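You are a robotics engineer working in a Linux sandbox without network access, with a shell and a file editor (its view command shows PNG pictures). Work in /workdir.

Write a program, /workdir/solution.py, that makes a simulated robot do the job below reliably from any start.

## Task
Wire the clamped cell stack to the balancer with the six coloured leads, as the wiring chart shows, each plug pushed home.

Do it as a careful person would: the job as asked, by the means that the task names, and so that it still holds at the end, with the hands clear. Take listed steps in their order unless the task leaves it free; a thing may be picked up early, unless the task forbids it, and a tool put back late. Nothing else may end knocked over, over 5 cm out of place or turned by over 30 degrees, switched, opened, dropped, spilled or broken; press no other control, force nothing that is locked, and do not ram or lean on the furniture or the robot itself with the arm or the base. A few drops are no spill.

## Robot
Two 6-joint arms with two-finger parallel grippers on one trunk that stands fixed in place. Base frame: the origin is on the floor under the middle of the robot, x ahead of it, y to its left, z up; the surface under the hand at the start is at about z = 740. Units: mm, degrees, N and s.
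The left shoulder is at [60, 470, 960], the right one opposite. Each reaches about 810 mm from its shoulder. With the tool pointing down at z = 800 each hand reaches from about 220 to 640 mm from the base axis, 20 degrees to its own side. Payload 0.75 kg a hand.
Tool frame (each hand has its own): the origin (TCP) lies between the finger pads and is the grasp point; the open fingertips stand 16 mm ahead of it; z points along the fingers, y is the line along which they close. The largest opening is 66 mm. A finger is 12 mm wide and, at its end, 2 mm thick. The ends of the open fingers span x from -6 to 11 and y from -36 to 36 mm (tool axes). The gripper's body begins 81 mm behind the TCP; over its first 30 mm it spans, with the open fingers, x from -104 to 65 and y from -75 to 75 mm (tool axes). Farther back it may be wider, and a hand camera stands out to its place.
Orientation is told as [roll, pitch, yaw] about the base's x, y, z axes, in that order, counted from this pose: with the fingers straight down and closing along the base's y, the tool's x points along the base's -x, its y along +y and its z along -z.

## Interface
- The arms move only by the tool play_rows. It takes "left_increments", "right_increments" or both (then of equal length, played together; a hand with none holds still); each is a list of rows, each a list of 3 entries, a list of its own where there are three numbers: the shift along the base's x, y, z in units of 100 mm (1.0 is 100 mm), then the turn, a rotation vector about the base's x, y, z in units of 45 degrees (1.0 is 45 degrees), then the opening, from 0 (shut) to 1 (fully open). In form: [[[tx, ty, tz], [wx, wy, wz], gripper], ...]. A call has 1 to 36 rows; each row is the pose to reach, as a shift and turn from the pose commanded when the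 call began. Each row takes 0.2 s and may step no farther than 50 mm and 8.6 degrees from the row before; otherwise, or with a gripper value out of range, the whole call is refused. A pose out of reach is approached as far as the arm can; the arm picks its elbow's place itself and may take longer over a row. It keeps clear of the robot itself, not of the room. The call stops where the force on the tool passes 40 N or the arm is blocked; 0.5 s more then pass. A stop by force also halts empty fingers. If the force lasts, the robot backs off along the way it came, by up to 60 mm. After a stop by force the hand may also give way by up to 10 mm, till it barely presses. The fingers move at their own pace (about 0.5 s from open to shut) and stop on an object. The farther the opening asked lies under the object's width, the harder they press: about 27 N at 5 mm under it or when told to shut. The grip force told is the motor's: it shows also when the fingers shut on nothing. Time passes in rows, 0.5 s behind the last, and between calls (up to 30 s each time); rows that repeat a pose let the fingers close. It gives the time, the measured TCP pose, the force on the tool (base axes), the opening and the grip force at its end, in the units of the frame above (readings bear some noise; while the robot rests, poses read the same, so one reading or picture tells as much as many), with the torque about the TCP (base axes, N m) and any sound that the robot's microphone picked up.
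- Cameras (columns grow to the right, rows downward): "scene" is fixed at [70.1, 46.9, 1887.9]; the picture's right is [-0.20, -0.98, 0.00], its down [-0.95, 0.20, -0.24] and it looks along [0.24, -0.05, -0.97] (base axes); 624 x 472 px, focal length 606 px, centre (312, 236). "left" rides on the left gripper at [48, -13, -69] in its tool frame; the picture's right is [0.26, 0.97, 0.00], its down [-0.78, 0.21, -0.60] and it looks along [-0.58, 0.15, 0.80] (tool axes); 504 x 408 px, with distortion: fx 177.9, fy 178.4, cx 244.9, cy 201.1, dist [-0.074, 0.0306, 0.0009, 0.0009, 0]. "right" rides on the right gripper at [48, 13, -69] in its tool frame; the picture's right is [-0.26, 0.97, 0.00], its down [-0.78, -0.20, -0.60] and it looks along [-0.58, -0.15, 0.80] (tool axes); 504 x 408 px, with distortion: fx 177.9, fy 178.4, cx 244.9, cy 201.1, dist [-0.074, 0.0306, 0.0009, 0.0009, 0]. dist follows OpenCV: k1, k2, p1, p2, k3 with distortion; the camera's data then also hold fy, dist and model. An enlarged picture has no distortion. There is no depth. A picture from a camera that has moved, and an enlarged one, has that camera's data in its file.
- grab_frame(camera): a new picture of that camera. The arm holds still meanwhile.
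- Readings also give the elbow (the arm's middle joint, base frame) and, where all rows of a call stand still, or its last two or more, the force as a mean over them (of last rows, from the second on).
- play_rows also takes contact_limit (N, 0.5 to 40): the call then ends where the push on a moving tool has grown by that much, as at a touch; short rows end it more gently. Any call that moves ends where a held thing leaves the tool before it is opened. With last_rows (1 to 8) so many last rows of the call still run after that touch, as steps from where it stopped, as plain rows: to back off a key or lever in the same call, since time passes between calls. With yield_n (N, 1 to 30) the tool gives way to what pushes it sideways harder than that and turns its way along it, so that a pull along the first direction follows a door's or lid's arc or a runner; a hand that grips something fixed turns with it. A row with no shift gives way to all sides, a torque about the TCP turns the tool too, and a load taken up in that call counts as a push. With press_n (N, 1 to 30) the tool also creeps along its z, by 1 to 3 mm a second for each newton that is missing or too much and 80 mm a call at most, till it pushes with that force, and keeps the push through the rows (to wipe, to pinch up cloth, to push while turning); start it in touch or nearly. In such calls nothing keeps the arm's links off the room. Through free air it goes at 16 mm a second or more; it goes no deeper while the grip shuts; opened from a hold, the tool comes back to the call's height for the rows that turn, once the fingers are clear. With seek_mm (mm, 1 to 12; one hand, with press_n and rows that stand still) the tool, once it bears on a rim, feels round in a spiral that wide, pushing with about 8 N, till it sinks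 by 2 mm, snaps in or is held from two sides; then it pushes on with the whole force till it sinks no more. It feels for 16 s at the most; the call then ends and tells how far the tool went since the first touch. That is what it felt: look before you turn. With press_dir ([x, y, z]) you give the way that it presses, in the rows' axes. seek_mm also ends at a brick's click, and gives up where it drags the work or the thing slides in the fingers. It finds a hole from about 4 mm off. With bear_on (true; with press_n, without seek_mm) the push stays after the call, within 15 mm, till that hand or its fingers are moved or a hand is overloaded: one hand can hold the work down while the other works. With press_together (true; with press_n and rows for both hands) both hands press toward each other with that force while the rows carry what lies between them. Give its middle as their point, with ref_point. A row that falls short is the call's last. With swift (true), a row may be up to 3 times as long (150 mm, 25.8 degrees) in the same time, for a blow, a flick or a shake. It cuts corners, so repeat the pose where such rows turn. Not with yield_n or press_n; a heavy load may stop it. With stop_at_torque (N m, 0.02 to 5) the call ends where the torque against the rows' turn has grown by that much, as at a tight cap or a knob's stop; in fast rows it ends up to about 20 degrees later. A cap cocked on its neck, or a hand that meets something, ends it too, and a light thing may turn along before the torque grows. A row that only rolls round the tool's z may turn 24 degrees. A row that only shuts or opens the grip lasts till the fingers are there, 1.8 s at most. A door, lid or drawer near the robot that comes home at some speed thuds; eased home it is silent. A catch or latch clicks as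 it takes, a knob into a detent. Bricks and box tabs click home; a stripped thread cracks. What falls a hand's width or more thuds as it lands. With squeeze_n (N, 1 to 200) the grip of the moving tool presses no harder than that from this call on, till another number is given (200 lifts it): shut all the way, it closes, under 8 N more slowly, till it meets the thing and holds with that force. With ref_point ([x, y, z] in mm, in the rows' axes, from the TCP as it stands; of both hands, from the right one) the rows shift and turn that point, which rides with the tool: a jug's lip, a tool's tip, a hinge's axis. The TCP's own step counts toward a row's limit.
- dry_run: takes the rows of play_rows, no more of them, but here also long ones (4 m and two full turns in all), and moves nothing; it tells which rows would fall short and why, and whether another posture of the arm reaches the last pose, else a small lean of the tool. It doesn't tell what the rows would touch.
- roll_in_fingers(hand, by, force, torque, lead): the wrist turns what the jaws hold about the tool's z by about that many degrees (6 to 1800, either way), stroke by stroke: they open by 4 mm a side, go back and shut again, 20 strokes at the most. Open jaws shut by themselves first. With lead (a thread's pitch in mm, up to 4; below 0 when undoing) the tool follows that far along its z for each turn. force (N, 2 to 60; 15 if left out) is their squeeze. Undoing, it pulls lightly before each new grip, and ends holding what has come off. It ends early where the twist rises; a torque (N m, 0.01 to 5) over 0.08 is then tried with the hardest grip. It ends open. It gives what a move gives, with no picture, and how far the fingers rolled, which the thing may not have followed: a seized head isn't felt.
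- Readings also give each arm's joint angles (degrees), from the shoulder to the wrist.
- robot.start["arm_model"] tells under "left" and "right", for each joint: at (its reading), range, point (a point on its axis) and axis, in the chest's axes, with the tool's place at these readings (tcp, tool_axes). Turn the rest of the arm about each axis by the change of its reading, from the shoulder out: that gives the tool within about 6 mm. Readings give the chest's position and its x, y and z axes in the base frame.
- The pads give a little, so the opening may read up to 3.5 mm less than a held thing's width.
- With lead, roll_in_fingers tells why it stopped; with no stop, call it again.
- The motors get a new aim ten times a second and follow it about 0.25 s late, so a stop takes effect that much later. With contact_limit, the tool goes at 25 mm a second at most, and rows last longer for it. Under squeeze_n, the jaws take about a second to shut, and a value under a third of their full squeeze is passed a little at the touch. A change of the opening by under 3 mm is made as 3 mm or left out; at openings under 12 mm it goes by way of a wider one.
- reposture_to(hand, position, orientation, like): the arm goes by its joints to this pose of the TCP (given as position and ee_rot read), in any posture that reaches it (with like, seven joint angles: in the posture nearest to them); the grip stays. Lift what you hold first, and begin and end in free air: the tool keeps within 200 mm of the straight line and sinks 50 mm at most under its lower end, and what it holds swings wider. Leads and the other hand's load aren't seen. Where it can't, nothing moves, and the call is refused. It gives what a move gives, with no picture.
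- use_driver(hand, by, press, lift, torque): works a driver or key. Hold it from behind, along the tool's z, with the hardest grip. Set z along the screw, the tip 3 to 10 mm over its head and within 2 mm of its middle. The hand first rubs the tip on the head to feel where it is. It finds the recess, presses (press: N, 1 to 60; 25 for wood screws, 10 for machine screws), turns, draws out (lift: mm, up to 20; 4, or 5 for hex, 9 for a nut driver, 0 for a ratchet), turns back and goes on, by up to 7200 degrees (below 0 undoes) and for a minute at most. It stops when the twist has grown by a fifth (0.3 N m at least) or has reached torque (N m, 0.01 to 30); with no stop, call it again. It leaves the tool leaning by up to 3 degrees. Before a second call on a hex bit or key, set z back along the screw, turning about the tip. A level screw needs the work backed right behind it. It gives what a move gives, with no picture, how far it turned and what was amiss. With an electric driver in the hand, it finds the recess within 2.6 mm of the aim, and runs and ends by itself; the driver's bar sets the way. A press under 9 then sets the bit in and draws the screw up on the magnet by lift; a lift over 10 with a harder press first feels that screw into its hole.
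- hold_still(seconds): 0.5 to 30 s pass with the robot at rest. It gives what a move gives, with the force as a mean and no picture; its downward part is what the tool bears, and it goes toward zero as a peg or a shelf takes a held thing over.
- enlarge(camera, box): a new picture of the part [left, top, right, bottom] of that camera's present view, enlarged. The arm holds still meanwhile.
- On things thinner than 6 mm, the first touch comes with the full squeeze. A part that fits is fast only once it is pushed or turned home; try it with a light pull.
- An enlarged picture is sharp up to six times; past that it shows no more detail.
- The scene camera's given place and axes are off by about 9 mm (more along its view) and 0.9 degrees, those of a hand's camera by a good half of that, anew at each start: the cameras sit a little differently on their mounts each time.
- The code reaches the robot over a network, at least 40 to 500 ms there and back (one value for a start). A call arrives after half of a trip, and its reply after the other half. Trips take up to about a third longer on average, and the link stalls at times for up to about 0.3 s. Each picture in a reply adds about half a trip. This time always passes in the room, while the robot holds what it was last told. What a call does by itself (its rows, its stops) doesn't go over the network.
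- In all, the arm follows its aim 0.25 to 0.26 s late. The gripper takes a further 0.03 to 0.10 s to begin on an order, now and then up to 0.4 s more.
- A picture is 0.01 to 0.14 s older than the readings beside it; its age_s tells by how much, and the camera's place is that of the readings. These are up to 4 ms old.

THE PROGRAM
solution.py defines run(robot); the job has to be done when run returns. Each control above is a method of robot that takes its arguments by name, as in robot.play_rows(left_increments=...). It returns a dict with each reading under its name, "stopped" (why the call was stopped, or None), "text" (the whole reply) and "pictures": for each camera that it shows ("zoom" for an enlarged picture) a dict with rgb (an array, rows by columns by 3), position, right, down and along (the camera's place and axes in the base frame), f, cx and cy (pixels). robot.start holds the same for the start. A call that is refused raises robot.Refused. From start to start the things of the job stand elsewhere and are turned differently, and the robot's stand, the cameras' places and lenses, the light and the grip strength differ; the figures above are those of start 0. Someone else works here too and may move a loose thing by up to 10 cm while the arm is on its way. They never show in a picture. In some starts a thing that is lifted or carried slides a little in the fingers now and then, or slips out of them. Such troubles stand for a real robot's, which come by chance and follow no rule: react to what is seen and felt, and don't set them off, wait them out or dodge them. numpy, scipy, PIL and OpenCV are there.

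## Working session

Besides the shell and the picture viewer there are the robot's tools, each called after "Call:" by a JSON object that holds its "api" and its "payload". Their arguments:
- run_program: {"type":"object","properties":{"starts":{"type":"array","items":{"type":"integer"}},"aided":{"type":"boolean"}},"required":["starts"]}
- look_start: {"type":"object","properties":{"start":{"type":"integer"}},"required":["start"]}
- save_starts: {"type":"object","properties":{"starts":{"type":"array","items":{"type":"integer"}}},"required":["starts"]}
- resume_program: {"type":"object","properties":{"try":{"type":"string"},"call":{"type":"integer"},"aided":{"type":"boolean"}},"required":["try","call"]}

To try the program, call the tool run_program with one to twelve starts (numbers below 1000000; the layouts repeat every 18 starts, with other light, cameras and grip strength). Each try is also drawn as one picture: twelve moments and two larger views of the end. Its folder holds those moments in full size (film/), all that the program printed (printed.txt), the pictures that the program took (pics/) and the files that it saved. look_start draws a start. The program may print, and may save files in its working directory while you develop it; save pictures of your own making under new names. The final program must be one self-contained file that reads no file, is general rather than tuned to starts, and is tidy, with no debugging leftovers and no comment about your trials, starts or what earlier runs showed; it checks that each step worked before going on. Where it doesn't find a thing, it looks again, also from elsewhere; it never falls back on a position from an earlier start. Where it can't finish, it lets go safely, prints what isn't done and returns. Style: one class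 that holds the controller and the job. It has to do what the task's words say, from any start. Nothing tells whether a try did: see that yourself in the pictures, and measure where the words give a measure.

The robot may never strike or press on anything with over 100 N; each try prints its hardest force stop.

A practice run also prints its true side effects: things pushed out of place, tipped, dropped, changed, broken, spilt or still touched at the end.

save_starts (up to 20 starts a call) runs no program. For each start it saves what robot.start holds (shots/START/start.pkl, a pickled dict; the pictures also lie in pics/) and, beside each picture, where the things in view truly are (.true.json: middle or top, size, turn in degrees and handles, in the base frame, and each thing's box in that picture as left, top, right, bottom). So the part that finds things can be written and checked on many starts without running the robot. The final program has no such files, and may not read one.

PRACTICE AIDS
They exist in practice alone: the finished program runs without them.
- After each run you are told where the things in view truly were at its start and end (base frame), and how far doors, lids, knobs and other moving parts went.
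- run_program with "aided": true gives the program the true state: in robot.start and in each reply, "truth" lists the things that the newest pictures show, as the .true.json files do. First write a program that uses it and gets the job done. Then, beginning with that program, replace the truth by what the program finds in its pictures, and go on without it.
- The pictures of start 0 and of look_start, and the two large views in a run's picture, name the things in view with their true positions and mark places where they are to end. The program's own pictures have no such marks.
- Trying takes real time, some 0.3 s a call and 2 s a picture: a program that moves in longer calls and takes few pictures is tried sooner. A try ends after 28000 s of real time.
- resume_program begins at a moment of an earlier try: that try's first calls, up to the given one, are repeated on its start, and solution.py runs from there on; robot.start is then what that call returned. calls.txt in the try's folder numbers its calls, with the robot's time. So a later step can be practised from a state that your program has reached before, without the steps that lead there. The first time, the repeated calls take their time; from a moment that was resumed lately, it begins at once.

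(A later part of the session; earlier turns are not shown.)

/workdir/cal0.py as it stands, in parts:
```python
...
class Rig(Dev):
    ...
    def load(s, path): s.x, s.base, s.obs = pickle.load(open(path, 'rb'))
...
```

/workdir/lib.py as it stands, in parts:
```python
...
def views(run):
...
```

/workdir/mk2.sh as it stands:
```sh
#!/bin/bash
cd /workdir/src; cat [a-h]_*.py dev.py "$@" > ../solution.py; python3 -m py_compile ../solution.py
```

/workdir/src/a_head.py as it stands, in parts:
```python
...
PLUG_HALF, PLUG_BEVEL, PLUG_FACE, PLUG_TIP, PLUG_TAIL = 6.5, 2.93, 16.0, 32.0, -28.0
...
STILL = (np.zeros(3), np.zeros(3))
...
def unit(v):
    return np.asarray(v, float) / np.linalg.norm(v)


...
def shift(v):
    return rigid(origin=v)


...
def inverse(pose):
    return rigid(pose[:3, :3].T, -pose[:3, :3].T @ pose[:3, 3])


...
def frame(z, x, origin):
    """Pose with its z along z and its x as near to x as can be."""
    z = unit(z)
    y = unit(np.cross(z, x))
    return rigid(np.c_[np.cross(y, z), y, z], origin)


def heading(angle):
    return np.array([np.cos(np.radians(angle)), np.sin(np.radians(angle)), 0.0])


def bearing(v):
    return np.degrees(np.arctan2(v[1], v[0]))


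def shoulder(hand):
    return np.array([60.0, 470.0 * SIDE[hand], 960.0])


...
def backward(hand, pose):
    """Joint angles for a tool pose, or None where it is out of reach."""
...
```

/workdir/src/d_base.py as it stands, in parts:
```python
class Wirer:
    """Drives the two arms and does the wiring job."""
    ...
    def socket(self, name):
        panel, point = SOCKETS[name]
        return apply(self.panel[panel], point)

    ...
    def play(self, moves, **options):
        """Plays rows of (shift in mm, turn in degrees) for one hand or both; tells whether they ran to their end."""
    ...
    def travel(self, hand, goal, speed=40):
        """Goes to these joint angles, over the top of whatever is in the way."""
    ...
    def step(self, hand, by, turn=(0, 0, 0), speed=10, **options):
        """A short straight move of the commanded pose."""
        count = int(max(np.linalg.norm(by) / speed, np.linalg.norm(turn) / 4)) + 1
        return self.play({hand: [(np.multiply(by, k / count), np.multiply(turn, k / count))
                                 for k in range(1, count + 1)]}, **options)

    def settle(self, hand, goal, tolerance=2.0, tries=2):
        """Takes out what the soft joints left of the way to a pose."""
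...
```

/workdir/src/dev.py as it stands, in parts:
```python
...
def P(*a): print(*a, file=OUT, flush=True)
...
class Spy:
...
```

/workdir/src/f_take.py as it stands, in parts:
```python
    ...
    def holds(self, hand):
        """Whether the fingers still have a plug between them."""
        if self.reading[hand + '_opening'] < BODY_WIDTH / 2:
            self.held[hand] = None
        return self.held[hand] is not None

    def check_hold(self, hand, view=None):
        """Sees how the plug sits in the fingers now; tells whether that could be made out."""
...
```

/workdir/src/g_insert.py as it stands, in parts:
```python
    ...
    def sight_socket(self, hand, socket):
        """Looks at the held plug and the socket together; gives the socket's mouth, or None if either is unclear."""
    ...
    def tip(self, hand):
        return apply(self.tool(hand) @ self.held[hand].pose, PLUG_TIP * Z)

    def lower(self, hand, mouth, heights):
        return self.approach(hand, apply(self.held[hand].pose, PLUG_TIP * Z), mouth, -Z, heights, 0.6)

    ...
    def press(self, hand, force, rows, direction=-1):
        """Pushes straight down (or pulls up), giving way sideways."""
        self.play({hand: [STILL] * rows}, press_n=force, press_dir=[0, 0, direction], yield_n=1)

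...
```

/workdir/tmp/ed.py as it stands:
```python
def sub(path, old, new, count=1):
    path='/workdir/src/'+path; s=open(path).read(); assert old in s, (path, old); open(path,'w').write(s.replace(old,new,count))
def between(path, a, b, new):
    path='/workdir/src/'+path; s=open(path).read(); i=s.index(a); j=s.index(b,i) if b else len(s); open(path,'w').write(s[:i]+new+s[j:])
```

```bash
cd /workdir && cat src/b_disc.py src/c_plug.py src/dev.py src/x3.py src/x4.py src/x5.py show.py tipl.py
```

```text
def project(view, points):
    """Pixels of base-frame points in a view."""
    p = apply(view.to_camera, points)
    return view.centre + view.focal * p[..., :2] / np.maximum(p[..., 2:], 1)


def sample(image, pixels):
    pixels = np.asarray(pixels, np.float32)
    return cv2.remap(image, pixels[..., 0], pixels[..., 1], cv2.INTER_LINEAR, borderMode=cv2.BORDER_REPLICATE)


def visible(view, pixels):
    """Which pixels lie in the picture and are not hidden by the fingers."""
    u, v = np.moveaxis(np.round(pixels).astype(int), -1, 0)
    rows, columns = view.free.shape
    inside = (u > 0) & (v > 0) & (u < columns - 1) & (v < rows - 1)
    return inside & view.free[np.clip(v, 0, rows - 1), np.clip(u, 0, columns - 1)]


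def finger_mask(view, mount, opening):
    """True where the picture is not covered by the hand's own fingers."""
    sections = [(17.5, -2, 7.5, 0, 2.5), (-32, -22, 18.5, 4, 24), (-48, -28, 27, 6, 27)]
    rings = [[(x, y + opening / 2, z) for x in (x0, x1) for y in (y0, y1)] for z, x0, x1, y0, y1 in sections]
    covered = np.zeros(view.image.shape[:2], np.uint8)
    for sign, k in itertools.product((1, -1), (0, 1)):
        p = apply(inverse(mount), np.array(rings[k] + rings[k + 1]) * [1, sign, 1])
        pixels = view.centre + view.focal * p[:, :2] / np.maximum(p[:, 2:], 1)
        cv2.fillConvexPoly(covered, cv2.convexHull(np.round(pixels).astype(np.int32)), 1)
    return cv2.distanceTransform(1 - covered, cv2.DIST_L2, 3) > view.focal * 0.012


def socket_points(panel):
    return np.array([SOCKETS[name][1] for name in PANELS[panel].names])


def ring_response(patch):
    """How much each place of a top view (1 mm a pixel) looks like the middle of a socket's disc."""
    patch = cv2.GaussianBlur(patch, (0, 0), 0.8)
    gx, gy = cv2.Sobel(patch, cv2.CV_32F, 1, 0) / 8, cv2.Sobel(patch, cv2.CV_32F, 0, 1) / 8
    strength = (gx * gx + gy * gy).sum(2) + 40
    y, x = np.mgrid[-14:15, -14:15]
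    r = np.hypot(x, y) + 1e-6
    ring = np.exp(-0.5 * (r - DISC_RADIUS) ** 2)
    ring = ring / ring.sum() / r ** 2
    return (cv2.filter2D((gx * gx - gy * gy).sum(2) / strength, -1, np.float32(ring * (x * x - y * y)))
            + cv2.filter2D((2 * gx * gy).sum(2) / strength, -1, np.float32(ring * 2 * x * y)))


def match_discs(view, pose, points, span):
    """Rough pixels of a panel's discs within span of where pose puts them, and which were seen."""
    half = (points[0, :2] + span + 20).astype(int)
    x, y = np.mgrid[-half[0]:half[0] + 1, -half[1]:half[1] + 1]
    pixels = project(view, apply(pose, np.stack([x, y, 0 * x], -1)))
    response = ring_response(sample(view.image, pixels)) * visible(view, pixels)
    tolerant = ndimage.maximum_filter(response, 7)
    best, cells = -np.inf, None
    for scale, angle in itertools.product((0.92, 0.96, 1, 1.04, 1.08), range(-9, 10, 3)):
        corners = np.round(scale * apply(spin(2, angle), points)[:, :2]).astype(int) + half - span
        total = sum(tolerant[i:i + 2 * span + 1, j:j + 2 * span + 1] for i, j in corners)
        if total.max() > best:
            best, cells = total.max(), corners + np.unravel_index(total.argmax(), total.shape)
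    for cell in cells:
        low = np.maximum(cell - 5, 0)
        window = response[low[0]:cell[0] + 6, low[1]:cell[1] + 6]
        cell[:] = low + np.unravel_index(window.argmax(), window.shape)
    return pixels[cells[:, 0], cells[:, 1]], response[cells[:, 0], cells[:, 1]] > 0.3


def fit_disc(view, pose, point, reach):
    """Middle of the disc near a point of the panel, in the panel's frame, or None."""
    rays = np.array([heading(a) for a in range(0, 360, 6)])
    radii = np.arange(DISC_RADIUS - reach - 1, DISC_RADIUS + reach + 1.01, 0.1)
    pixels = project(view, apply(pose, point + rays[:, None] * radii[:, None]))
    slope = ndimage.gaussian_filter1d(sample(view.image, pixels).sum(2), 2.5, axis=1, order=1)[:, 8:-8]
    peak = slope.argmax(1)
    good = visible(view, pixels).all(1) & (slope.max(1) > 4) & (peak > 0) & (peak < slope.shape[1] - 1)
    offsets, design, weights = radii[8:-8][peak] - DISC_RADIUS, np.c_[rays[:, :2], np.ones(len(rays))], good * 1.0
    for tolerance in (1.5, 0.8, 0.5, 0.3, 0.25, 0.25):
        fit = np.linalg.solve(design.T * weights @ design + np.diag([1e-3, 1e-3, 1]), design.T * weights @ offsets)
        weights = good * np.exp(-0.5 * ((offsets - design @ fit) / tolerance) ** 2)
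    return point + [fit[0], fit[1], 0] if weights.sum() > 24 else None


def locate_disc(view, middle):
    """Middle of the level disc that is seen at that point, with the distance that its size tells; or None."""
    rim = DISC_RADIUS * np.array([heading(a) for a in range(0, 360, 4)])
    scale, move = view.focal / np.linalg.norm(middle - view.camera[:3, 3]), np.zeros(3)
    for span in (0.8, 0.5, 0.4):
        pixels = project(view, middle + move + rim)
        normals = (np.roll(pixels, -1, 0) - np.roll(pixels, 1, 0)) @ [[0, 1], [-1, 0]]
        normals /= np.linalg.norm(normals, axis=1)[:, None]
        offsets = np.linspace(-1, 1, 33)[:, None] * max(span * scale, 2)
        lines = pixels + offsets[..., None] * normals
        slope = (sample(view.smooth, lines + 0.6 * normals) - sample(view.smooth, lines - 0.6 * normals)).sum(2)
        crest = np.maximum(slope - 0.7 * slope.max(0), 1e-9)
        edges = pixels + ((crest * offsets).sum(0) / crest.sum(0))[:, None] * normals
        good = (slope.max(0) > 12) & visible(view, pixels)

        def residual(v):
            return np.r_[((project(view, middle + v + rim) - edges) * normals).sum(1)[good] / scale / 0.08, v / 2.5]
        fit = least_squares(residual, move, loss='cauchy')
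        move = fit.x
    return middle + move if (np.abs(fit.fun[:-3]) < 1).sum() > 35 else None


def fit_points(view, pose, points, pixels, noise):
    """The pose near the given one that puts the points on the pixels, and the error left."""
    def residual(v):
        return np.r_[(project(view, apply(pose @ nudge(v), points)) - pixels).ravel() / noise, v[:3] / 6, v[3:] / 40]
    fit = least_squares(residual, np.zeros(6), loss='soft_l1')
    return pose @ nudge(fit.x), noise * np.sqrt(np.mean(fit.fun[:-6] ** 2))


def find_panel(view, panel, pose, span):
    """Pose of a socket panel as this view shows it, with the discs seen and their pixels, or None."""
    points = socket_points(panel)
    pixels, seen = match_discs(view, pose, points, span)
    for reach, noise in ((2.5, 1.5), (1.5, 0.3), (1.5, 0.3), (None, 0.3)):
        if seen.sum() < 4:
            return None
        pose, error = fit_points(view, pose, points[seen], pixels[seen], noise)
        if reach:
            middles = [fit_disc(view, pose, point, reach) for point in points]
            seen = np.array([middle is not None for middle in middles])
            pixels = project(view, apply(pose, [p if m is None else m for p, m in zip(points, middles)]))
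    return (pose, points[seen], pixels[seen]) if error < 0.3 else None


def tint_maps(view, grey):
    """Adds to a view its brightness and, for each tint, how surely a pixel has it."""
    view.smooth = cv2.GaussianBlur(view.image, (0, 0), 0.7)
    logs = np.log(view.smooth / np.float32(grey) + 0.04)
    view.light = logs[..., 1]
    chroma = logs[..., ::2] - logs[..., 1:2]
    distances = []
    for tint, least, most in TINTS.values():
        tint = np.float32(tint)
        share = np.clip(chroma @ tint / (tint @ tint), least, most)
        distances.append(((chroma - share[..., None] * tint) ** 2).sum(2))
    likely = np.exp((np.min(distances, 0) - distances) / (2 * 0.06 ** 2))
    view.tint = dict(zip(TINTS, np.float32(likely / likely.sum(0))))
    bright = np.clip((view.light + 0.3) / 0.2, 0, 1)
    view.tint['white'], view.tint['black'] = view.tint['neutral'] * bright, view.tint['neutral'] * (1 - bright)
    view.tint['dark'] = (view.tint['neutral'] + view.tint['mat']) * np.clip((-0.55 - view.light) / 0.25, 0, 1)


def plug_parts():
    """Corner points of the plug's convex parts: pin, body and strain relief."""
    circle = np.array([heading(a) for a in range(0, 360, 15)])
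    pin, relief = (np.vstack([r * circle + z * Z for r, z in rings])
                   for rings in (((1.95, PLUG_FACE), (1.95, 30), (1, PLUG_TIP)), ((4.5, -PLUG_FACE), (2.8, PLUG_TAIL))))
    ball = np.array([unit(v) for v in itertools.product(range(-3, 4), repeat=3) if 3 in np.abs(v)])
    core = np.array([PLUG_HALF, PLUG_HALF, PLUG_FACE]) - PLUG_BEVEL
    return pin, PLUG_BEVEL * ball + np.where(ball < 0, -1, 1) * core, relief


PLUG_PARTS = plug_parts()


def plug_outline(view, pose):
    """Points of the plug's outline in its own frame, their outward normals in the picture, and which are the pin's."""
    hulls = []
    for part in PLUG_PARTS:
        pixels = np.float32(project(view, apply(pose, part)))
        order = cv2.convexHull(pixels, returnPoints=False)[:, 0]
        hulls.append((part[order], pixels[order]))
    scale = view.focal / apart(pose, view.camera)
    points, normals, on_pin = [], [], []
    for k, (corners, pixels) in enumerate(hulls):
        corners, pixels = np.vstack([corners, corners[:1]]), np.vstack([pixels, pixels[:1]])
        length = np.r_[0, np.cumsum(np.linalg.norm(np.diff(pixels, axis=0), axis=1))]
        for mark in np.arange(0, length[-1], scale * (0.6 if k == 0 else 0.9)):
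            i = np.searchsorted(length, mark, 'right') - 1
            share = (mark - length[i]) / (length[i + 1] - length[i])
            point, pixel = (a[i] + share * (a[i + 1] - a[i]) for a in (corners, pixels))
            covered = any(cv2.pointPolygonTest(other, (float(pixel[0]), float(pixel[1])), True) > -0.7 * scale
                          for j, (_, other) in enumerate(hulls) if j != k)
            if not covered and point[2] > PLUG_TAIL + 0.5:
                edge = unit(pixels[i + 1] - pixels[i])
                points.append(point)
                normals.append((edge[1], -edge[0]))
                on_pin.append(k == 0)
    return np.array(points), np.array(normals), np.array(on_pin), scale


def edge_evidence(view, colour, inner, outer, on_pin):
    """How well pairs of pixels, just inside and outside the outline, fit a plug of that colour."""
    own = view.tint['neutral' if colour in ('black', 'white') else colour]
    inside, outside = (np.where(on_pin, sample(view.tint['brass'], p), sample(own, p)) for p in (inner, outer))
    rise = np.clip((sample(view.light, outer) - sample(view.light, inner)) / 0.4, -1, 1)
    evidence = inside * (1 - outside * (1 - 0.45 * np.abs(rise)))
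    if colour == 'black':
        evidence = np.where(on_pin, evidence, np.maximum(0.4 * evidence, rise * sample(view.tint['dark'], inner)))
    return evidence * visible(view, outer)


def search_plug(view, colour, guess, spread, trials):
    """How well, and by which move of about that spread, the guessed plug's outline can be put on the picture."""
    points, normals, on_pin, scale = plug_outline(view, guess)
    points, normals, on_pin = points[::2], normals[::2], on_pin[::2]
    random, best = np.random.default_rng(0), np.zeros(6)
    for width, gap in ((1.2, 1.8), (0.5, 1.3), (0.2, 0.9)):
        moves = np.vstack([best, best + random.normal(size=(trials, 6)) * spread * width])
        moved = points @ Rotation.from_rotvec(moves[:, :3], degrees=True).as_matrix().transpose(0, 2, 1)
        pixels = project(view, apply(guess, moved + moves[:, None, 3:]))
        step = normals * np.where(on_pin, min(gap, 1.3), gap)[:, None] * scale
        score = edge_evidence(view, colour, pixels - step, pixels + step, on_pin).mean(1)
        score -= 0.002 * ((moves / spread) ** 2).sum(1)
        best = moves[np.argmax(score)]
    return score.max(), best


def plug_edges(view, colour, pose, span, sharp):
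    """Where the plug's edges lie within span of its outline at that pose: by their colours, or sharply by the slope."""
    points, normals, on_pin, scale = plug_outline(view, pose)
    offsets = np.linspace(-1, 1, 33)[:, None] * max(span, 1.3 / scale)
    pixels = project(view, apply(pose, points))
    lines, step = pixels + offsets[..., None] * scale * normals, normals * max(0.5 * scale, 1.1)
    evidence = edge_evidence(view, colour, lines - step, lines + step, on_pin)
    belief = evidence.max(0)
    weights = belief * (belief > 0.2) / max(0.4, 0.8 / scale)
    if sharp:
        evidence = np.linalg.norm(sample(view.smooth, lines + 0.6 * normals) - sample(view.smooth, lines - 0.6 * normals), axis=2)
        weights = np.clip(evidence.max(0) / 12, 0, 1) * (belief > 0.1) / max(0.09, 0.4 / scale)
    crest = np.maximum(evidence - 0.7 * evidence.max(0), 1e-9) * np.exp(-0.5 * (offsets / offsets[-1]) ** 2)
    edges = pixels + ((crest * offsets).sum(0) / crest.sum(0) * scale)[:, None] * normals
    shown = visible(view, pixels)
    seen = [(belief[part & shown] > 0.3).sum() / max((part & shown).sum(), 0.3 * part.sum(), 1) for part in (~on_pin, on_pin)]
    return points, edges, normals * (weights / scale)[:, None], seen


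def fit_plug(view, colour, guess, spread, reach=1.0, trials=600):
    """Fits the plug's outline to a view.

    spread is the expected error of the guess (three turns, three shifts, in the plug's frame); the search goes
    reach times as far. Gives the pose, the shares of the body's and the pin's outline that were seen, and the
    share of the edges that it matches closely.
    """
    spread = np.array(spread, float)
    best = search_plug(view, colour, guess, spread * reach, trials)[1]
    for span, sharp in ((2.0, False), (1.2, False), (0.8, False), (0.7, True), (0.5, True), (0.4, True), (0.4, True)):
        points, edges, gauges, (body, pin) = plug_edges(view, colour, guess @ nudge(best), span, sharp)

        def residual(v):
            errors = ((project(view, apply(guess @ nudge(v), points)) - edges) * gauges).sum(1)
            return np.r_[np.sign(errors) * np.sqrt(np.log1p(errors ** 2)), v / spread]
        best = least_squares(residual, best, x_scale=spread, max_nfev=8).x
    used = gauges.any(1)
    match = np.exp(-residual(best)[:-6][used] ** 2).sum() / max(used.sum(), 1)
    return SimpleNamespace(pose=guess @ nudge(best), body=body, pin=pin, match=match)


def plug_templates(angle):
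    """Top-view filters (1 mm a pixel) for a plug's own colour and for its brass pin."""
    x, y = np.mgrid[-35:36, -35:36]
    along, across = x * heading(angle)[0] + y * heading(angle)[1], np.abs(y * heading(angle)[0] - x * heading(angle)[1])

    def zone(first, last, near, far):
        inside = (along > first) & (along < last) & (across >= near) & (across < far)
        return np.float32(inside / inside.sum())
    body = (0.8 * zone(-14, 14, 0, 5) + 0.2 * zone(-27, -17, 0, 2.5) - 0.4 * zone(-14, 14, 10, 13)
            - 0.5 * zone(21, 31, 0, 7) - 0.3 * zone(-30, -22, 7.5, 11))
    return body, zone(19, 30, 0, 2) - zone(19, 30, 4, 7)


def spot_plugs(view, colour, plane, size):
    """Likely poses of plugs of a colour that lie in the x-y plane of a pose, within size of its origin."""
    x, y = np.mgrid[-size:size + 1, -size:size + 1]
    places = np.stack([x, y, 0 * x], -1)
    pixels = project(view, apply(plane, places))
    own, brass = (sample(view.tint[name], pixels) * np.float32(visible(view, pixels)) for name in (colour, 'brass'))
    seeds = (cv2.blur(own, (9, 9)) > 0.75) & ndimage.maximum_filter(cv2.blur(brass, (3, 3)) > 0.5, 61)
    angles, poses = np.arange(0, 360, 10), []
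    templates = [plug_templates(angle) for angle in angles] if seeds.any() else []
    for extent in ndimage.find_objects(ndimage.label(ndimage.maximum_filter(seeds, 15))[0]):
        window = tuple(slice(max(part.start - 30, 0), part.stop + 30) for part in extent)
        scores = np.array([cv2.filter2D(own[window], -1, body, borderType=cv2.BORDER_CONSTANT)
                           + 0.6 * np.minimum(cv2.filter2D(brass[window], -1, pin, borderType=cv2.BORDER_CONSTANT), 0.6)
                           for body, pin in templates])
        score = scores.max(0) * seeds[window]
        while score.max() > 0.7:
            i, j = np.unravel_index(score.argmax(), score.shape)
            poses.append((score.max(), frame(heading(angles[scores[:, i, j].argmax()]), Z, places[window][i, j])))
            score[segment_distance(places[window], *apply(poses[-1][1], [-22 * Z, 16 * Z])) < 10] = 0
    return [plane @ pose for _, pose in sorted(poses, key=lambda item: -item[0])[:5]]


def find_loose_plug(view, colour, middle, size):
    """Pose of the plug that a view shows near a point, whichever way it points; or None."""
    eye, spread, guesses = view.camera[:3, 3], np.array([4, 12, 15, 9, 1.5, 2.5]), []
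    for flat in spot_plugs(view, colour, frame(eye - middle, Z, middle), size):
        for pitch, scale in itertools.product((0, -25, 25, -50, 50), (0.87, 1, 1.15)):
            guess = rigid(flat[:3, :3], eye + scale * (flat[:3, 3] - eye)) @ spin(1, pitch)
            score, move = search_plug(view, colour, guess, spread, 300)
            guesses.append((score, guess @ nudge(move)))
    fits = [fit_plug(view, colour, guess, 2 * spread, 0.3) for _, guess in sorted(guesses, key=lambda item: -item[0])[:6]]
    fits = [fit for fit in fits if fit.body > 0.6 and fit.pin > 0.5]
    return max(fits, key=lambda fit: fit.match * (2 * fit.body + fit.pin)).pose if fits else None


def silhouette(view, solids, margin):
    """Mask of the pixels that these convex solids cover, widened by a margin in pixels."""
    covered = np.zeros(view.image.shape[:2], np.uint8)
    for corners in solids:
        pixels = np.clip(project(view, corners), -2e4, 2e4)
        cv2.fillConvexPoly(covered, cv2.convexHull(np.round(pixels).astype(np.int32)), 1)
    return cv2.distanceTransform(1 - covered, cv2.DIST_L2, 3) <= margin




# ======== development hooks (not part of the final program) ========
import pickle, time, os, traceback
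np.set_printoptions(precision=2, suppress=True, linewidth=220)
OUT = open('out.txt', 'w'); LOG = []; CALLS = [0]
def P(*a): print(*a, file=OUT, flush=True)
STATE = ('opening', 'offsets', 'mount', 'panel', 'table', 'lying', 'plugged', 'held')
class Spy:
    def __init__(s, robot): s._r = robot; s.start = robot.start; s.Refused = robot.Refused; s.truth = robot.start.get('truth'); s.n = 0
    def __getattr__(s, k):
        f = getattr(s._r, k)
        def g(**kw):
            r = f(**kw); s.n += 1; s.truth = r.get('truth') or s.truth; s.last = r
            with open('calls.pkl', 'ab') as fh: pickle.dump((s.n, k, kw, {a: b for a, b in r.items() if a not in ('pictures',)}), fh)
            if r.get('stopped'): P('   [%d] STOP' % s.n, r['stopped'][:110])
            for l in r.get('text', '').split('\n'):
                if 'heard' in l: P('   [%d]' % s.n, l)
            return r
        return g
_look = Wirer.look
def look(self, hand, target, zoom):
    import sys
    v = _look(self, hand, target, zoom)
    d = {k: x for k, x in vars(v).items() if k not in ('tint', 'light', 'smooth')}; d['image'] = v.image.astype(np.uint8); d['free'] = np.packbits(v.free); d['n'] = self.robot.n
    d['tag'] = sys._getframe(1).f_code.co_name + '<' + sys._getframe(2).f_code.co_name; d['truth'] = self.robot.truth; d['target'] = np.array(target)
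    d['state'] = pickle.dumps({k: v for k, v in vars(self).items() if k not in ('robot', 'reading', 'lens')}); d['tools'] = {h: self.tool(h) for h in SIDE}
    d['open'] = self.reading[hand + '_opening']
    with open('views.pkl', 'ab') as f: pickle.dump(d, f)
    v.n = self.robot.n
    return v
Wirer.look = look
def mark(w, name):
    P('MARK', name, 'call', w.robot.n, 't', w.reading['time_s'])
    pickle.dump({k: v for k, v in vars(w).items() if k not in ('robot', 'reading')}, open('state_%d.pkl' % w.robot.n, 'wb'))
def resume(robot, path):
    spy = Spy(robot); w = Wirer.__new__(Wirer); w.robot = spy
    vars(w).update(pickle.load(open('/workdir/runs/' + path, 'rb')))
    spy.n = int(path.split('state_')[1][:-4])
    w.reading = spy.hold_still(seconds=0.5)
    return w
def say(w, h, tag=''):
    T = w.tool(h); r = w.reading
    P('  [%d]' % w.robot.n, tag, 't', r['time_s'], T[:3, 3], 'F', r[h + '_force'], 'op', r[h + '_opening'], r[h + '_gripper_force'], 'q', w.joints(h).round(0))
def trace(name, fmt=None):
    f = getattr(Wirer, name)
    def g(self, *a, **k):
        n0 = self.robot.n; t0 = time.process_time(); r = f(self, *a, **k)
        try: txt = fmt(self, a, r) if fmt else ''
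        except Exception as e: txt = 'fmt ' + repr(e)
        P('[%d-%d] %s%s -> %s %s' % (n0, self.robot.n, name, [x for x in a if isinstance(x, str)], r if isinstance(r, (bool, str, np.bool_, type(None))) else '*', txt))
        return r
    setattr(Wirer, name, g)
def lean_of(G): return np.degrees(np.arctan2(G[2, 2], -G[0, 2]))
def showplan(w, p): return p and 'c%.0f %s op%d lean%.0f st%.0f at %s az%.0f lit%d' % (p.cost, p.hand, p.opening, lean_of(p.grip), apply(p.grip, (-2, 0, 17.5))[2], (p.plug.pose[:3, 3] - w.panel['stack'][:3, 3]).round(0), bearing(p.plug.pose[:3, 2]), len(p.plug.litter))
def showhold(w, h):
    L = w.held[h]
    if not L: return 'empty'
    G = inverse(L.pose); return 'lean%.1f corner%s yaw%.1f roll%.1f op%.1f' % (lean_of(G), apply(G, (-2, 0, 17.5)).round(1), np.degrees(L.pose[1, 2]), np.degrees(L.pose[1, 0]), w.reading[h + '_opening'])
trace('aim', lambda w, a, r: showplan(w, r))
trace('close_on', lambda w, a, r: 'op %.1f miss %s' % (w.reading[a[0] + '_opening'], (inverse(a[1]) @ w.tool(a[0]))[:3, 3].round(1)))
trace('approach', lambda w, a, r: 'err %s' % (apply(w.tool(a[0]), a[1]) - a[2]).round(1))
trace('check_hold', lambda w, a, r: showhold(w, a[0]))
trace('sight_socket', lambda w, a, r: '%s tip-m %s' % ((r - w.socket(a[1])).round(1), (w.tip(a[0]) - r).round(1)))
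_thread = Wirer.thread
def thread(w, h, s, home):
    r = _thread(w, h, s, home)
    if w.holds(h): P('   thread', s, r, 'az%.0f q%s tip %s tilt %s' % (bearing(home[:3, 0]), w.joints(h).round(0), (w.tip(h) - w.socket(s)).round(1), np.degrees((w.tool(h) @ w.held[h].pose)[:2, 2]).round(1)))
    if not r and w.holds(h): w.sight_socket(h, s)
    return r
Wirer.thread = thread
trace('press_home', lambda w, a, r: 'z %.1f F%s' % (apply(w.tool(a[0]) @ w.held[a[0]].pose, 16 * Z)[2] - w.table, w.force(a[0])))
trace('press', lambda w, a, r: '%s z %.1f F%s' % (a[1], (lambda p: p[2] - min(w.socket(n)[2] + 1e3 * (abs(w.socket(n)[1] - p[1]) > 30) for n in SOCKETS))(apply(w.tool(a[0]) @ w.held[a[0]].pose, 32 * Z)), w.force(a[0])))
trace('meeting_point', lambda w, a, r: (r[0] - w.panel['stack'][:3, 3]).round(0))
for n in ('hoist', 'catch', 'wire', 'fetch', 'connect', 'change_over'): trace(n)
_flp = find_loose_plug
def find_loose_plug(view, colour, middle, size):
    r = _flp(view, colour, middle, size)
    P('    [%d] loose' % view.n, None if r is None else '%s tilt %.0f' % ((r[:3, 3] - middle).round(0), np.degrees(np.arccos(-r[2, 2]))))
    return r
def overview(w, tag):
    v = w.robot.enlarge(camera='scene', box=box_of(w))['pictures']['zoom']['rgb']
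    cv2.imwrite('ov_%03d_%s.png' % (w.robot.n, tag), v[..., ::-1])
def box_of(w):
    p = w.scene
    c = apply(inverse(frame(p['along'], p['right'], p['position'])), w.panel['stack'][:3, 3] + (0, -100, -20))
    u = np.array([p['cx'], p['cy']]) + p['f'] * c[:2] / c[2]; h = np.array([150, 113.])
    return [float(x) for x in np.r_[u - h, u + h]]
def overview(w, tag):
    v = w.robot.enlarge(camera='scene', box=box_of(w))['pictures']['zoom']['rgb']
    cv2.imwrite('ov_%03d_%s.png' % (w.robot.n, tag), v[..., ::-1])
def box_of(w):
    p = w.robot.start['pictures']['scene'] if 'scene' in w.robot.start['pictures'] else w.scene
    c = apply(inverse(frame(p['along'], p['right'], p['position'])), w.panel['stack'][:3, 3] + (0, -100, -20))
    u = np.array([p['cx'], p['cy']]) + p['f'] * c[:2] / c[2]; h = np.array([150, 113.])
    return [float(x) for x in np.r_[u - h, u + h]]
def run(robot):
    w = Wirer(Spy(robot)); w.scene = robot.start['pictures']['scene']
    w.calibrate()
    for side, cs in ((1, ('black', 'white', 'green')), (-1, ('blue', 'red', 'yellow'))):
        P('search', w.search(cs, w.survey_places(side)), w.robot.n)
    for c in ('blue', 'red', 'yellow', 'black', 'green', 'white'):
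        mark(w, c)
        ok = w.wire(c)
        overview(w, c)
        if not ok: break
    mark(w, 'end')
def high_pose(w, hand, point):
    load = w.held[hand]; opts = []; here = w.joints(hand)
    out = bearing(point - shoulder(hand))
    for az, pitch, roll in itertools.product((-30, 0, 30), (-0.6, -0.3, 0, 0.3), (90, -90, 60, -60, 120, -120)):
        R = frame(heading(out + az) + pitch * Z, -Z, (0, 0, 0)) @ spin(2, roll)
        plug = R @ load.pose
        T = shift(point - apply(plug, -45 * Z)) @ R
        q = backward(hand, T)
        if joint_margin(q) > 5: opts.append((60 / joint_margin(q) + 6 * abs(plug[2, 2]) + np.abs(q - here).max() / 40, q))
    return min(opts, key=lambda o: o[0])[1]
def run(robot):
    w = Wirer(Spy(robot))
    w.calibrate()
    for side, cs in ((1, ('black', 'white', 'green')), (-1, ('blue', 'red', 'yellow'))):
        P('search', w.search(cs, w.survey_places(side)), w.robot.n)
    mark(w, 'survey')
    S = w.panel['stack'][:3, 3]
    c = 'red'; ways = [x for x in w.ways('5') if x.purpose == 'insert']
    plan = w.aim(w.plan(w.lying[c], ways), ways); w.pick(plan); h = plan.hand; o = OTHER[h]
    mark(w, 'picked')
    p = apply(plan.plug.pose, -100 * Z)
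    def tr(tag): P(tag, w.reading['time_s'], [(t['centre'], t['tilt'], t['yaw']) for t in w.robot.truth if t['name'] == c + ' plug'], apply(w.tool(h) @ w.held[h].pose, -28 * Z), w.joints(h).round(0))
    q1 = high_pose(w, h, np.r_[p[:2], w.table + 630])
    w.follow(h, w.path_through(h, [w.raised(h, w.joints(h), w.table + 200), q1]), 25)
    w.robot.grab_frame(camera='scene'); tr('lifted')
    spot = np.array([S[0] - 100, -100, w.table + 130])
    w.follow(h, w.path_through(h, [high_pose(w, h, spot + 500 * Z)]), 15)
    w.robot.grab_frame(camera='scene'); tr('moved')
    home = frame(-Z, unit((shoulder(o) - spot) * [1, 1, 0]), spot)
    w.opening[o] = 50; w.travel(o, backward(o, home @ grip_pose(42, -2, 8) @ shift(-90 * Z)))
    for k in range(8):
        w.look(o, spot, 1.6); w.reading = w.robot.hold_still(seconds=0.5 if k < 6 else 5); tr('hang')
    mark(w, 'end')
def run(robot):
    w = resume(robot, '022_start3/state_70.pkl'); rng = np.random.default_rng(1)
    for h, key, az in (('left', 'stack', 110), ('right', 'balancer', -100)):
        p = w.panel[key][:3, 3] + (0, 25 * SIDE[h], 0)
        T = frame(-Z, heading(az), p) @ grip_pose(60, 0, 0)
        w.opening[h] = 0
        w.travel(h, backward(h, shift(40 * Z) @ T)); w.settle(h, shift(15 * Z) @ T)
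        w.step(h, -15 * Z, speed=4); w.press(h, 14, 10); w.wait(1)
        mark(w, h)
        last = np.zeros(6)
        for k in range(30):
            v = rng.normal(size=6) * [2, 2, 2.5, .8, .8, .8]
            d = v - last; last = v
            w.play(h, [(d[:3], d[3:])] * 6)
        w.step(h, 50 * Z); w.park(h)
# show.py RUN n1 n2 ... : views with the held plug (next state) and sockets drawn
from lib import *
run = sys.argv[1]; V = views(run); ims = []
want = [int(a) for a in sys.argv[2:] if a.isdigit()]; opt = dict(a.split('=') for a in sys.argv[2:] if '=' in a)
for v in V:
    if v.n in want or ('tag' in opt and opt['tag'] in v.tag and int(opt.get('lo', 0)) <= v.n <= int(opt.get('hi', 9999))):
        w = wirer(v); im = v.rgb.copy(); L = w.held[v.hand]
        if opt.get('draw', '1') == '1' and w.grey:
            tint_maps(v, w.grey[v.hand])
            if L:
                pose, b, p = fit_plug(v, L.colour, v.tool @ L.pose, (1.2, 3, 2, 1.5, .5, 2)); draw(im, v, pose)
                cv2.putText(im, '%.2f %.2f' % (b, p), (4, 40), 0, .55, (255, 0, 255), 2)
            if 'thread' in v.tag:
                s = min(SOCKETS, key=lambda s: np.linalg.norm(w.socket(s) - v.target)); m = w.sight_socket(v, s)
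                for a in range(0, 360, 15):
                    for r in (DISC_RADIUS, 2): cv2.circle(im, tuple(np.int32(project(v, m + r * heading(a)) * 8)), 6, (0, 255, 255), -1, cv2.LINE_AA, 3)
        ims.append(label(im, '%d %s' % (v.n, v.tag.split('<')[0])))
sheet(ims, int(opt.get('cols', 3)), scale=float(opt.get('s', 1)))
print(len(ims))
# tipl.py RUN hand socket lo hi : tip relative to the socket for each call
from lib import *
run, h, s, lo, hi = sys.argv[1:4] + [int(a) for a in sys.argv[4:6]]
V = views(run); C = calls(run)
for n in range(lo, hi + 1):
    k, kw, r = C[n]
    if k == 'enlarge': continue
    v = [v for v in V if v.n > n and wirer(v).held[h]]; v = v[0] if v else V[-1]; w = wirer(v); w.reading = r
    T = w.tool(h) @ w.held[h].pose; rows = kw.get(h + '_increments')
    print(n, (apply(T, 32 * Z) - w.socket(s)).round(1), 'tilt', np.degrees(T[:2, 2]).round(1), 'cmd', rows and (np.array(rows[-1][0]) * 100).round(1), rows and (np.array(rows[-1][1]) * 45).round(1), kw.get('press_n', ''), 'F', w.force(h).round(0), 'q', w.joints(h).round(1))
```

```bash
cd /workdir && grep -v approach runs/025_start3/out.txt | cut -c1-170 | head -120; ls runs/025_start3 | head -30
```

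```text
search True 67
search True 70
MARK blue call 70 t 96.9
[70-72] aim[] -> * c12 right op28 lean44 st0 at [ -57. -354. -117.] az179 lit16
[72-78] close_on['right'] -> True op 11.8 miss [-0.   1.3  0.9]
[79-80] check_hold['right'] -> True lean46.6 corner[-5.6  0.   0.4] yaw0.5 roll-0.9 op11.8
[80-81] hoist['right'] -> True 
[70-81] fetch['blue'] -> right 
[81-81] meeting_point['right'] -> * fmt ValueError('setting an array element with a sequence. The requested array has an inhomogeneous shape after 1 dimensions. The detec
[89-95] close_on['left'] -> True op 11.8 miss [-1.   0.   0.8]
[95-96] check_hold['left'] -> True lean41.9 corner[-10.1  -0.9   0.9] yaw-1.8 roll-0.0 op11.8
[83-96] catch['left'] -> True 
[96-97] check_hold['right'] -> True lean44.3 corner[-5.3  0.1  0.2] yaw-0.1 roll-0.3 op11.8
[98-99] check_hold['left'] -> True lean42.1 corner[-10.2  -0.9   1. ] yaw-1.5 roll-0.1 op11.8
[102-102] check_hold['left'] -> True lean41.0 corner[-9.3 -1.   0.5] yaw-1.4 roll-0.2 op11.8
[101-102] sight_socket['left', 'B3'] -> * [ 0.1 -0.2 -2.1] tip-m [-0.5  0.7 27.7]
[109-109] check_hold['left'] -> True lean40.6 corner[-8.8 -0.9  0.2] yaw-1.1 roll0.6 op11.8
[108-109] sight_socket['left', 'B3'] -> * [ 0.5 -0.1 -1.7] tip-m [-0.  -0.3  2.3]
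[112-113] press['left'] -> None 12 z -3.1 F[-4.4  1.8 14. ]
   thread B3 False az180 q[ 60.  38.  77. -58.  53.  92.] tip [ 1.7 -1.6 -3.1] tilt [0.8 0.1]
[114-114] check_hold['left'] -> True lean42.7 corner[-9.6 -0.9  0.9] yaw0.4 roll0.2 op11.8
[113-114] sight_socket['left', 'B3'] -> * [ 0.9 -0.2 -1.9] tip-m [ 1.1 -0.6 -0.8]
[118-118] check_hold['left'] -> True lean40.3 corner[-8.9 -1.2  0.3] yaw-0.7 roll-0.6 op11.8
[117-118] sight_socket['left', 'B3'] -> * [-0.  -0.5 -2.1] tip-m [ 1.6 -3.9 42.7]
[125-125] check_hold['left'] -> True lean41.5 corner[-9.6 -0.9  0.7] yaw-0.4 roll0.1 op11.8
[124-125] sight_socket['left', 'B3'] -> * [ 0.4 -0.2 -1.9] tip-m [-1.  -0.   4.7]
[134-135] press['left'] -> None 12 z -10.8 F[-4.9  4.1 12.8]
   thread B3 True az180 q[ 60.  38.  79. -60.  50.  95.] tip [  0.5  -1.1 -10.8] tilt [ 1.8 -0.3]
   [136] heard: snap
[135-136] press['left'] -> None 28 z -17.9 F[-6.4  5.4 28.8]
[136-137] press['left'] -> None 1 z -18.0 F[ 4.1 -2.2  6.2]
[135-137] press_home['left'] -> True z 119.7 F[ 4.1 -2.2  6.2]
[99-140] connect['left'] -> True 
[140-141] check_hold['right'] -> True lean44.2 corner[-5.2  0.2  0.3] yaw-0.3 roll-0.1 op11.8
[144-144] check_hold['right'] -> True lean39.9 corner[-3.8  0.4 -0.8] yaw0.1 roll-0.7 op11.8
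[143-144] sight_socket['right', '4'] -> * [ 0.   0.2 -0.6] tip-m [ 3.3 -3.3 27. ]
[152-152] check_hold['right'] -> True lean40.4 corner[-3.9  0.4 -0.7] yaw-0.2 roll0.7 op11.8
[151-152] sight_socket['right', '4'] -> * [ 0.3  0.2 -0.3] tip-m [-0.6  0.2  2.4]
[161-162] press['right'] -> None 12 z -1.1 F[-1.4 -3.4 12.9]
   thread 4 False az-60 q[  31.   45.   80.   56.   66. -118.] tip [ 3.3  1.7 -1.1] tilt [1.3 0.3]
[163-163] check_hold['right'] -> True lean40.8 corner[-4.2  0.4 -0.5] yaw-0.3 roll1.0 op11.8
[162-163] sight_socket['right', '4'] -> * [ 0.5  0.2 -0.4] tip-m [ 2.8  1.4 -0.6]
[167-167] check_hold['right'] -> True lean41.0 corner[-4.3  0.3 -0.6] yaw-0.1 roll-0.9 op11.8
[166-167] sight_socket['right', '4'] -> * [-0.1  0.4 -0.4] tip-m [ 1.9  1.1 39.4]
[178-178] check_hold['right'] -> True lean38.6 corner[-3.1  0.6 -1. ] yaw0.1 roll0.1 op11.8
[177-178] sight_socket['right', '4'] -> * [ 0.1  0.2 -0.4] tip-m [ 0.8  0.4 -0.2]
[182-183] press['right'] -> None 12 z -1.3 F[-1.4 -3.  12.7]
   thread 4 False az-60 q[  31.   46.   80.   57.   66. -118.] tip [ 3.3  2.8 -1.3] tilt [ 1.2 -0.6]
[184-184] check_hold['right'] -> True lean41.2 corner[-4.9  0.  -0.3] yaw-0.7 roll0.1 op11.8
[183-184] sight_socket['right', '4'] -> * [ 0.4  0.2 -0.5] tip-m [ 2.9  2.3 -0.2]
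[189-189] check_hold['right'] -> True lean41.8 corner[-5.4  0.4 -0.7] yaw-0.3 roll-0.0 op11.8
[188-189] sight_socket['right', '4'] -> * [ 0.6 -1.1 -1.4] tip-m [-1.2  1.  32.3]
[194-194] check_hold['right'] -> True lean41.3 corner[-5.1  0.  -0.8] yaw-0.8 roll-0.8 op11.8
[193-194] sight_socket['right', '4'] -> * [ 0.7 -1.5 -0.8] tip-m [0.4 0.1 4.6]
[200-201] press['right'] -> None 12 z -12.4 F[-5.7 -4.  13.7]
   thread 4 True az180 q[ 65.  38.  97. -73.  47. 120.] tip [  1.1  -1.  -12.4] tilt [ 1.5 -0.6]
   [202] heard: snap
[201-202] press['right'] -> None 28 z -18.2 F[-2.7 -3.8 28.8]
[202-203] press['right'] -> None 1 z -18.1 F[3.  4.8 8.6]
[201-203] press_home['right'] -> True z 43.1 F[3.  4.8 8.6]
[141-206] connect['right'] -> True 
[70-206] wire['blue'] -> True 
MARK red call 207 t 259.4
[207-210] aim[] -> * c11 right op28 lean44 st0 at [ -70. -440. -116.] az175 lit18
[210-217] close_on['right'] -> True op 11.8 miss [-0.1  0.8  1.6]
[218-219] check_hold['right'] -> True lean43.8 corner[-5.6  0.1  0.5] yaw1.1 roll-0.3 op11.8
[219-221] hoist['right'] -> True 
[207-221] fetch['red'] -> right 
[221-221] meeting_point['right'] -> * fmt ValueError('setting an array element with a sequence. The requested array has an inhomogeneous shape after 1 dimensions. The det
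[227-233] close_on['left'] -> True op 11.8 miss [-1.4 -0.   1.1]
[233-234] check_hold['left'] -> True lean41.5 corner[-7.6 -1.   1.7] yaw0.6 roll-0.5 op11.8
[223-234] catch['left'] -> True 
[234-235] check_hold['right'] -> True lean43.3 corner[-5.4  0.2  0.4] yaw-0.0 roll-0.1 op11.8
[236-237] check_hold['left'] -> True lean41.9 corner[-7.7 -1.   1.8] yaw0.6 roll-0.6 op11.8
[240-240] check_hold['left'] -> True lean42.7 corner[-8.9 -0.8  2. ] yaw0.5 roll-0.7 op11.8
[239-240] sight_socket['left', 'B4'] -> * [ 1.8 -1.6 -2.1] tip-m [ 2.3  2.7 33.5]
[249-249] check_hold['left'] -> True lean46.8 corner[-8.1 -1.   2.3] yaw0.7 roll-0.8 op11.8
[248-249] sight_socket['left', 'B4'] -> * [ 1.7 -1.6 -1.5] tip-m [-1.4 -2.3 -1.7]
[258-259] press['left'] -> None 12 z -9.9 F[-5.5  0.7 12.3]
   thread B4 True az60 q[  36.   41.   70.   47.   71. -102.] tip [ 1.2 -3.3 -9.9] tilt [ 1.  -1.3]
   [260] heard: snap
[259-260] press['left'] -> None 28 z -17.6 F[-1.2  3.9 30.2]
[260-261] press['left'] -> None 1 z -17.3 F[ 6.5 -8.7  6. ]
[259-261] press_home['left'] -> True z 120.4 F[ 6.5 -8.7  6. ]
[237-264] connect['left'] -> True 
[264-265] check_hold['right'] -> True lean43.3 corner[-5.4  0.1  0.5] yaw-0.2 roll-0.1 op11.8
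[268-268] check_hold['right'] -> True lean42.6 corner[-5.3  0.1  0.5] yaw-0.1 roll-0.2 op11.8
[267-268] sight_socket['right', '5'] -> * [-0.2  0.6 -0.9] tip-m [ 1.5 -0.9 26.7]
[274-274] check_hold['right'] -> True lean42.1 corner[-4.8  0.1  0.2] yaw-0.2 roll-0.6 op11.8
[273-274] sight_socket['right', '5'] -> * [-0.3  0.3 -0.7] tip-m [0.3 0.3 0.7]
[277-278] press['right'] -> None 12 z -2.0 F[-5.  -5.3 13.2]
   thread 5 False az-45 q[  28.   48.   73.   46.   81. -124.] tip [ 0.2  0.6 -2. ] tilt [0.3 0.7]
[279-279] check_hold['right'] -> True lean45.5 corner[-6.  0.  1.] yaw-0.5 roll-0.4 op11.8
[278-279] sight_socket['right', '5'] -> * [ 0.2  0.5 -0.5] tip-m [-0.5  0.6 -1. ]
[283-283] check_hold['right'] -> True lean42.5 corner[-5.1  0.1  0.4] yaw-0.1 roll-0.5 op11.8
[282-283] sight_socket['right', '5'] -> * [-0.3  0.8 -1.2] tip-m [ 5.3  0.4 39.6]
[290-290] check_hold['right'] -> True lean40.8 corner[-4.1  0.2 -0.2] yaw-0.1 roll-1.0 op11.8
[289-290] sight_socket['right', '5'] -> * [ 0.   0.4 -0.5] tip-m [-0.1  0.3  2.1]
[294-295] press['right'] -> None 12 z -1.3 F[-2.2 -3.1 13.9]
   thread 5 False az-45 q[  29.   47.   74.   45.   79. -123.] tip [ 2.3  1.6 -1.3] tilt [ 2.7 -1.6]
[296-296] check_hold['right'] -> True lean43.3 corner[-5.5  0.   0.6] yaw-0.4 roll-0.6 op11.8
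[295-296] sight_socket['right', '5'] -> * [ 0.3  0.3 -0.4] tip-m [ 2.   1.3 -0.3]
[301-301] check_hold['right'] -> True lean42.4 corner[-4.   0.6 -0.4] yaw-0.1 roll0.2 op11.8
[300-301] sight_socket['right', '5'] -> * [ 1.  -1.2 -1.1] tip-m [ 1.4  1.4 33.5]
[306-306] check_hold['right'] -> True lean42.3 corner[-4.7  0.2 -0.1] yaw-0.5 roll-1.2 op11.8
[305-306] sight_socket['right', '5'] -> * [ 1.2 -1.8 -1. ] tip-m [-0.9  1.3  5.6]
[309-310] press['right'] -> None 12 z -11.1 F[-3.  -1.4 11.9]
   thread 5 True az165 q[ 64.  38.  98. -65.  55. 124.] tip [  0.8  -1.7 -11.1] tilt [ 1.5 -0.7]
   [311] heard: snap
[310-311] press['right'] -> None 28 z -18.2 F[-5.7 -6.1 31.4]
[311-312] press['right'] -> None 1 z -17.8 F[3.  2.3 9.6]
[310-312] press_home['right'] -> True z 43.4 F[3.  2.3 9.6]
[265-315] connect['right'] -> True 
[207-315] wire['red'] -> True 
MARK yellow call 316 t 400.7
[316-319] aim[] -> * c11 right op28 lean44 st0 at [-122. -490. -116.] az170 lit18
[319-325] close_on['right'] -> True op 11.8 miss [-0.1  0.6  0.4]
[326-327] check_hold['right'] -> True lean44.4 corner[-4.   0.1 -0.7] yaw-0.8 roll-0.3 op11.8
[327-329] hoist['right'] -> True 
[316-329] fetch['yellow'] -> right 
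calls.pkl
calls.txt
film
film.png
out.txt
ov_207_blue.png
ov_316_red.png
ov_442_yellow.png
ov_480_black.png
pics
printed.txt
solution.py
state_207.pkl
state_316.pkl
state_442.pkl
state_480.pkl
state_70.pkl
views.pkl
```

```bash
cd /workdir && python3 - <<'E'
exec(open('tmp/ed.py').read())
between('x3.py','def overview','def run','')
sub('dev.py',"def say(w, h, tag=''):","""def resume_view(robot, run, n):
    import glob
    spy = Spy(robot); w = Wirer.__new__(Wirer); w.robot = spy
    vars(w).update(pickle.load(open(sorted(glob.glob('/workdir/runs/%s/state_*.pkl' % run))[0], 'rb')))
    with open('/workdir/runs/%s/views.pkl' % run, 'rb') as f:
        while True:
            d = pickle.load(f)
            if d['n'] > n: break
    vars(w).update(pickle.loads(d['state'])); spy.n = n
    w.reading = spy.hold_still(seconds=0.5)
    return w
def say(w, h, tag=''):""")
E
cat > src/x6.py <<'E'
def circle(r, centre, turns=1, n=8):
    return [(centre * min(1, (k + 1) / 2) + r * min(1, (k + 1) / 2) * heading(360 * k / n), np.zeros(3)) for k in range(turns * n + 2)] + [(centre, np.zeros(3))]
def run(robot):
    w = resume_view(robot, '025_start3', 140); h, s = 'right', '4'; R = open('bench.txt', 'w')
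    w.check_hold(h)
    for az in (-60, 180):
        home = frame(-Z, heading(az), w.socket(s) + PLUG_FACE * Z); load = w.held[h]
        w.step(h, 40 * Z)
        w.travel(h, backward(h, shift(66 * Z) @ home @ inverse(load.pose)), 30)
        w.settle(h, shift(50 * Z) @ home @ inverse(load.pose), 1, 1)
        mouth = w.sight_socket(h, s); out = unit((mouth - shoulder(h)) * [1, 1, 0]); b0 = bearing(out)
        for rad, ang in [(0, 0), (1.2, 0), (1.2, 180), (1.2, 90), (1.2, 270), (2.2, 0), (2.2, 180), (2.2, 90)]:
            for strat in 'ABCD':
                if not w.holds(h): return
                w.settle(h, frame(-Z, home[:3, 0], mouth + (PLUG_TIP + 36) * Z) @ inverse(load.pose), 1, 1)
                w.lower(h, mouth, (24, 16, 10, 6))
                m = w.sight_socket(h, s); mouth = mouth if m is None else m
                h0 = (w.tip(h) - mouth)[2]
                w.lower(h, mouth + rad * heading(b0 + ang), (3.5, 1.8))
                e0 = w.tip(h) - mouth; t0 = w.reading['time_s']; n0 = w.robot.n; w.snapped = False
                if strat == 'A':
                    w.step(h, -7 * Z, speed=2.5)
                elif strat == 'B':
                    w.play({h: [STILL] * 4}, press_n=10, press_dir=[0, 0, -1], seek_mm=3); P(w.reading['text'][:400])
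                elif strat == 'C':
                    w.step(h, -3 * Z, speed=2.5)
                    w.play({h: circle(3, -1.5 * out, 2)}, press_n=5, press_dir=[0, 0, -1])
                elif strat == 'D':
                    w.step(h, -3 * Z, speed=2.5)
                    w.play({h: circle(2, -0.7 * out, 2)}, press_n=2, press_dir=[0, 0, -1])
                e1 = w.tip(h) - mouth
                w.press(h, 12, 8)
                e2 = w.tip(h) - mouth; A = np.array([out, np.cross(Z, out), Z])
                print(az, rad, ang, strat, 'h0 %.1f' % h0, (A @ e0).round(1), (A @ e1).round(1), (A @ e2).round(1), 'IN' if e2[2] < -4 else '--', 't %.1f' % (w.reading['time_s'] - t0), n0, w.snapped, file=R, flush=True)
                if w.snapped: return
                w.press(h, 1, 4)
                w.step(h, 62 * Z, speed=6)
E
./mk2.sh x6.py
```

```text
(no output)
```

Call:
{"api": "resume_program", "payload": {"try": "025_start3", "call": 140}}

```text
start 3: the program ran to its end; ended at 1649 s after 1153 calls; force stops 1, the hardest at 40 N; side effects: wi blue lead b is still touched; picture: runs/026_start3/film.png
truly, at the start (base frame, mm): green lead middle [455.0, 419.0, 743.0]; green plug middle [312.0, 440.0, 746.0], turned -90.0 degrees; green plug middle [312.0, 396.0, 746.0], turned -90.0 degrees; white lead middle [550.0, 364.0, 743.0]; white plug middle [415.0, 312.0, 746.0], turned -60.0 degrees; white plug middle [437.0, 273.0, 746.0], turned -60.0 degrees; black lead middle [453.0, 209.0, 743.0]; black plug middle [323.0, 204.0, 746.0], turned -97.0 degrees; black plug middle [318.0, 161.0, 746.0], turned -97.0 degrees; blue lead middle [522.0, -249.0, 743.0]; blue plug middle [379.0, -225.0, 746.0], turned -91.0 degrees;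 blue plug middle [378.0, -269.0, 746.0], turned -91.0 degrees; red lead middle [508.0, -346.0, 743.0]; red plug middle [368.0, -310.0, 746.0], turned -96.0 degrees; red plug middle [364.0, -354.0, 746.0], turned -96.0 degrees; yellow lead middle [449.0, -452.0, 743.0]
truly, at the end (base frame, mm): green lead middle [455.0, 419.0, 743.0]; green plug middle [312.0, 440.0, 746.0], turned -90.0 degrees; green plug middle [312.0, 396.0, 746.0], turned -90.0 degrees; white lead middle [550.0, 364.0, 743.0]; white plug middle [415.0, 312.0, 746.0], turned -60.0 degrees; white plug middle [437.0, 273.0, 746.0], turned -60.0 degrees; black lead middle [453.0, 209.0, 743.0]; black plug middle [323.0, 204.0, 746.0], turned -97.0 degrees; black plug middle [318.0, 161.0, 746.0], turned -97.0 degrees; blue lead middle [465.0, -28.0, 850.0]; blue plug middle [467.0, 35.0, 876.0], turned -4.0 degrees; blue plug middle [403.0, -76.0, 851.0], turned -92.0 degrees; red lead middle [508.0, -346.0, 743.0]; red plug middle [368.0, -310.0, 746.0], turned -96.0 degrees; red plug middle [364.0, -354.0, 746.0], turned -96.0 degrees; yellow lead middle [449.0, -452.0, 743.0]
```

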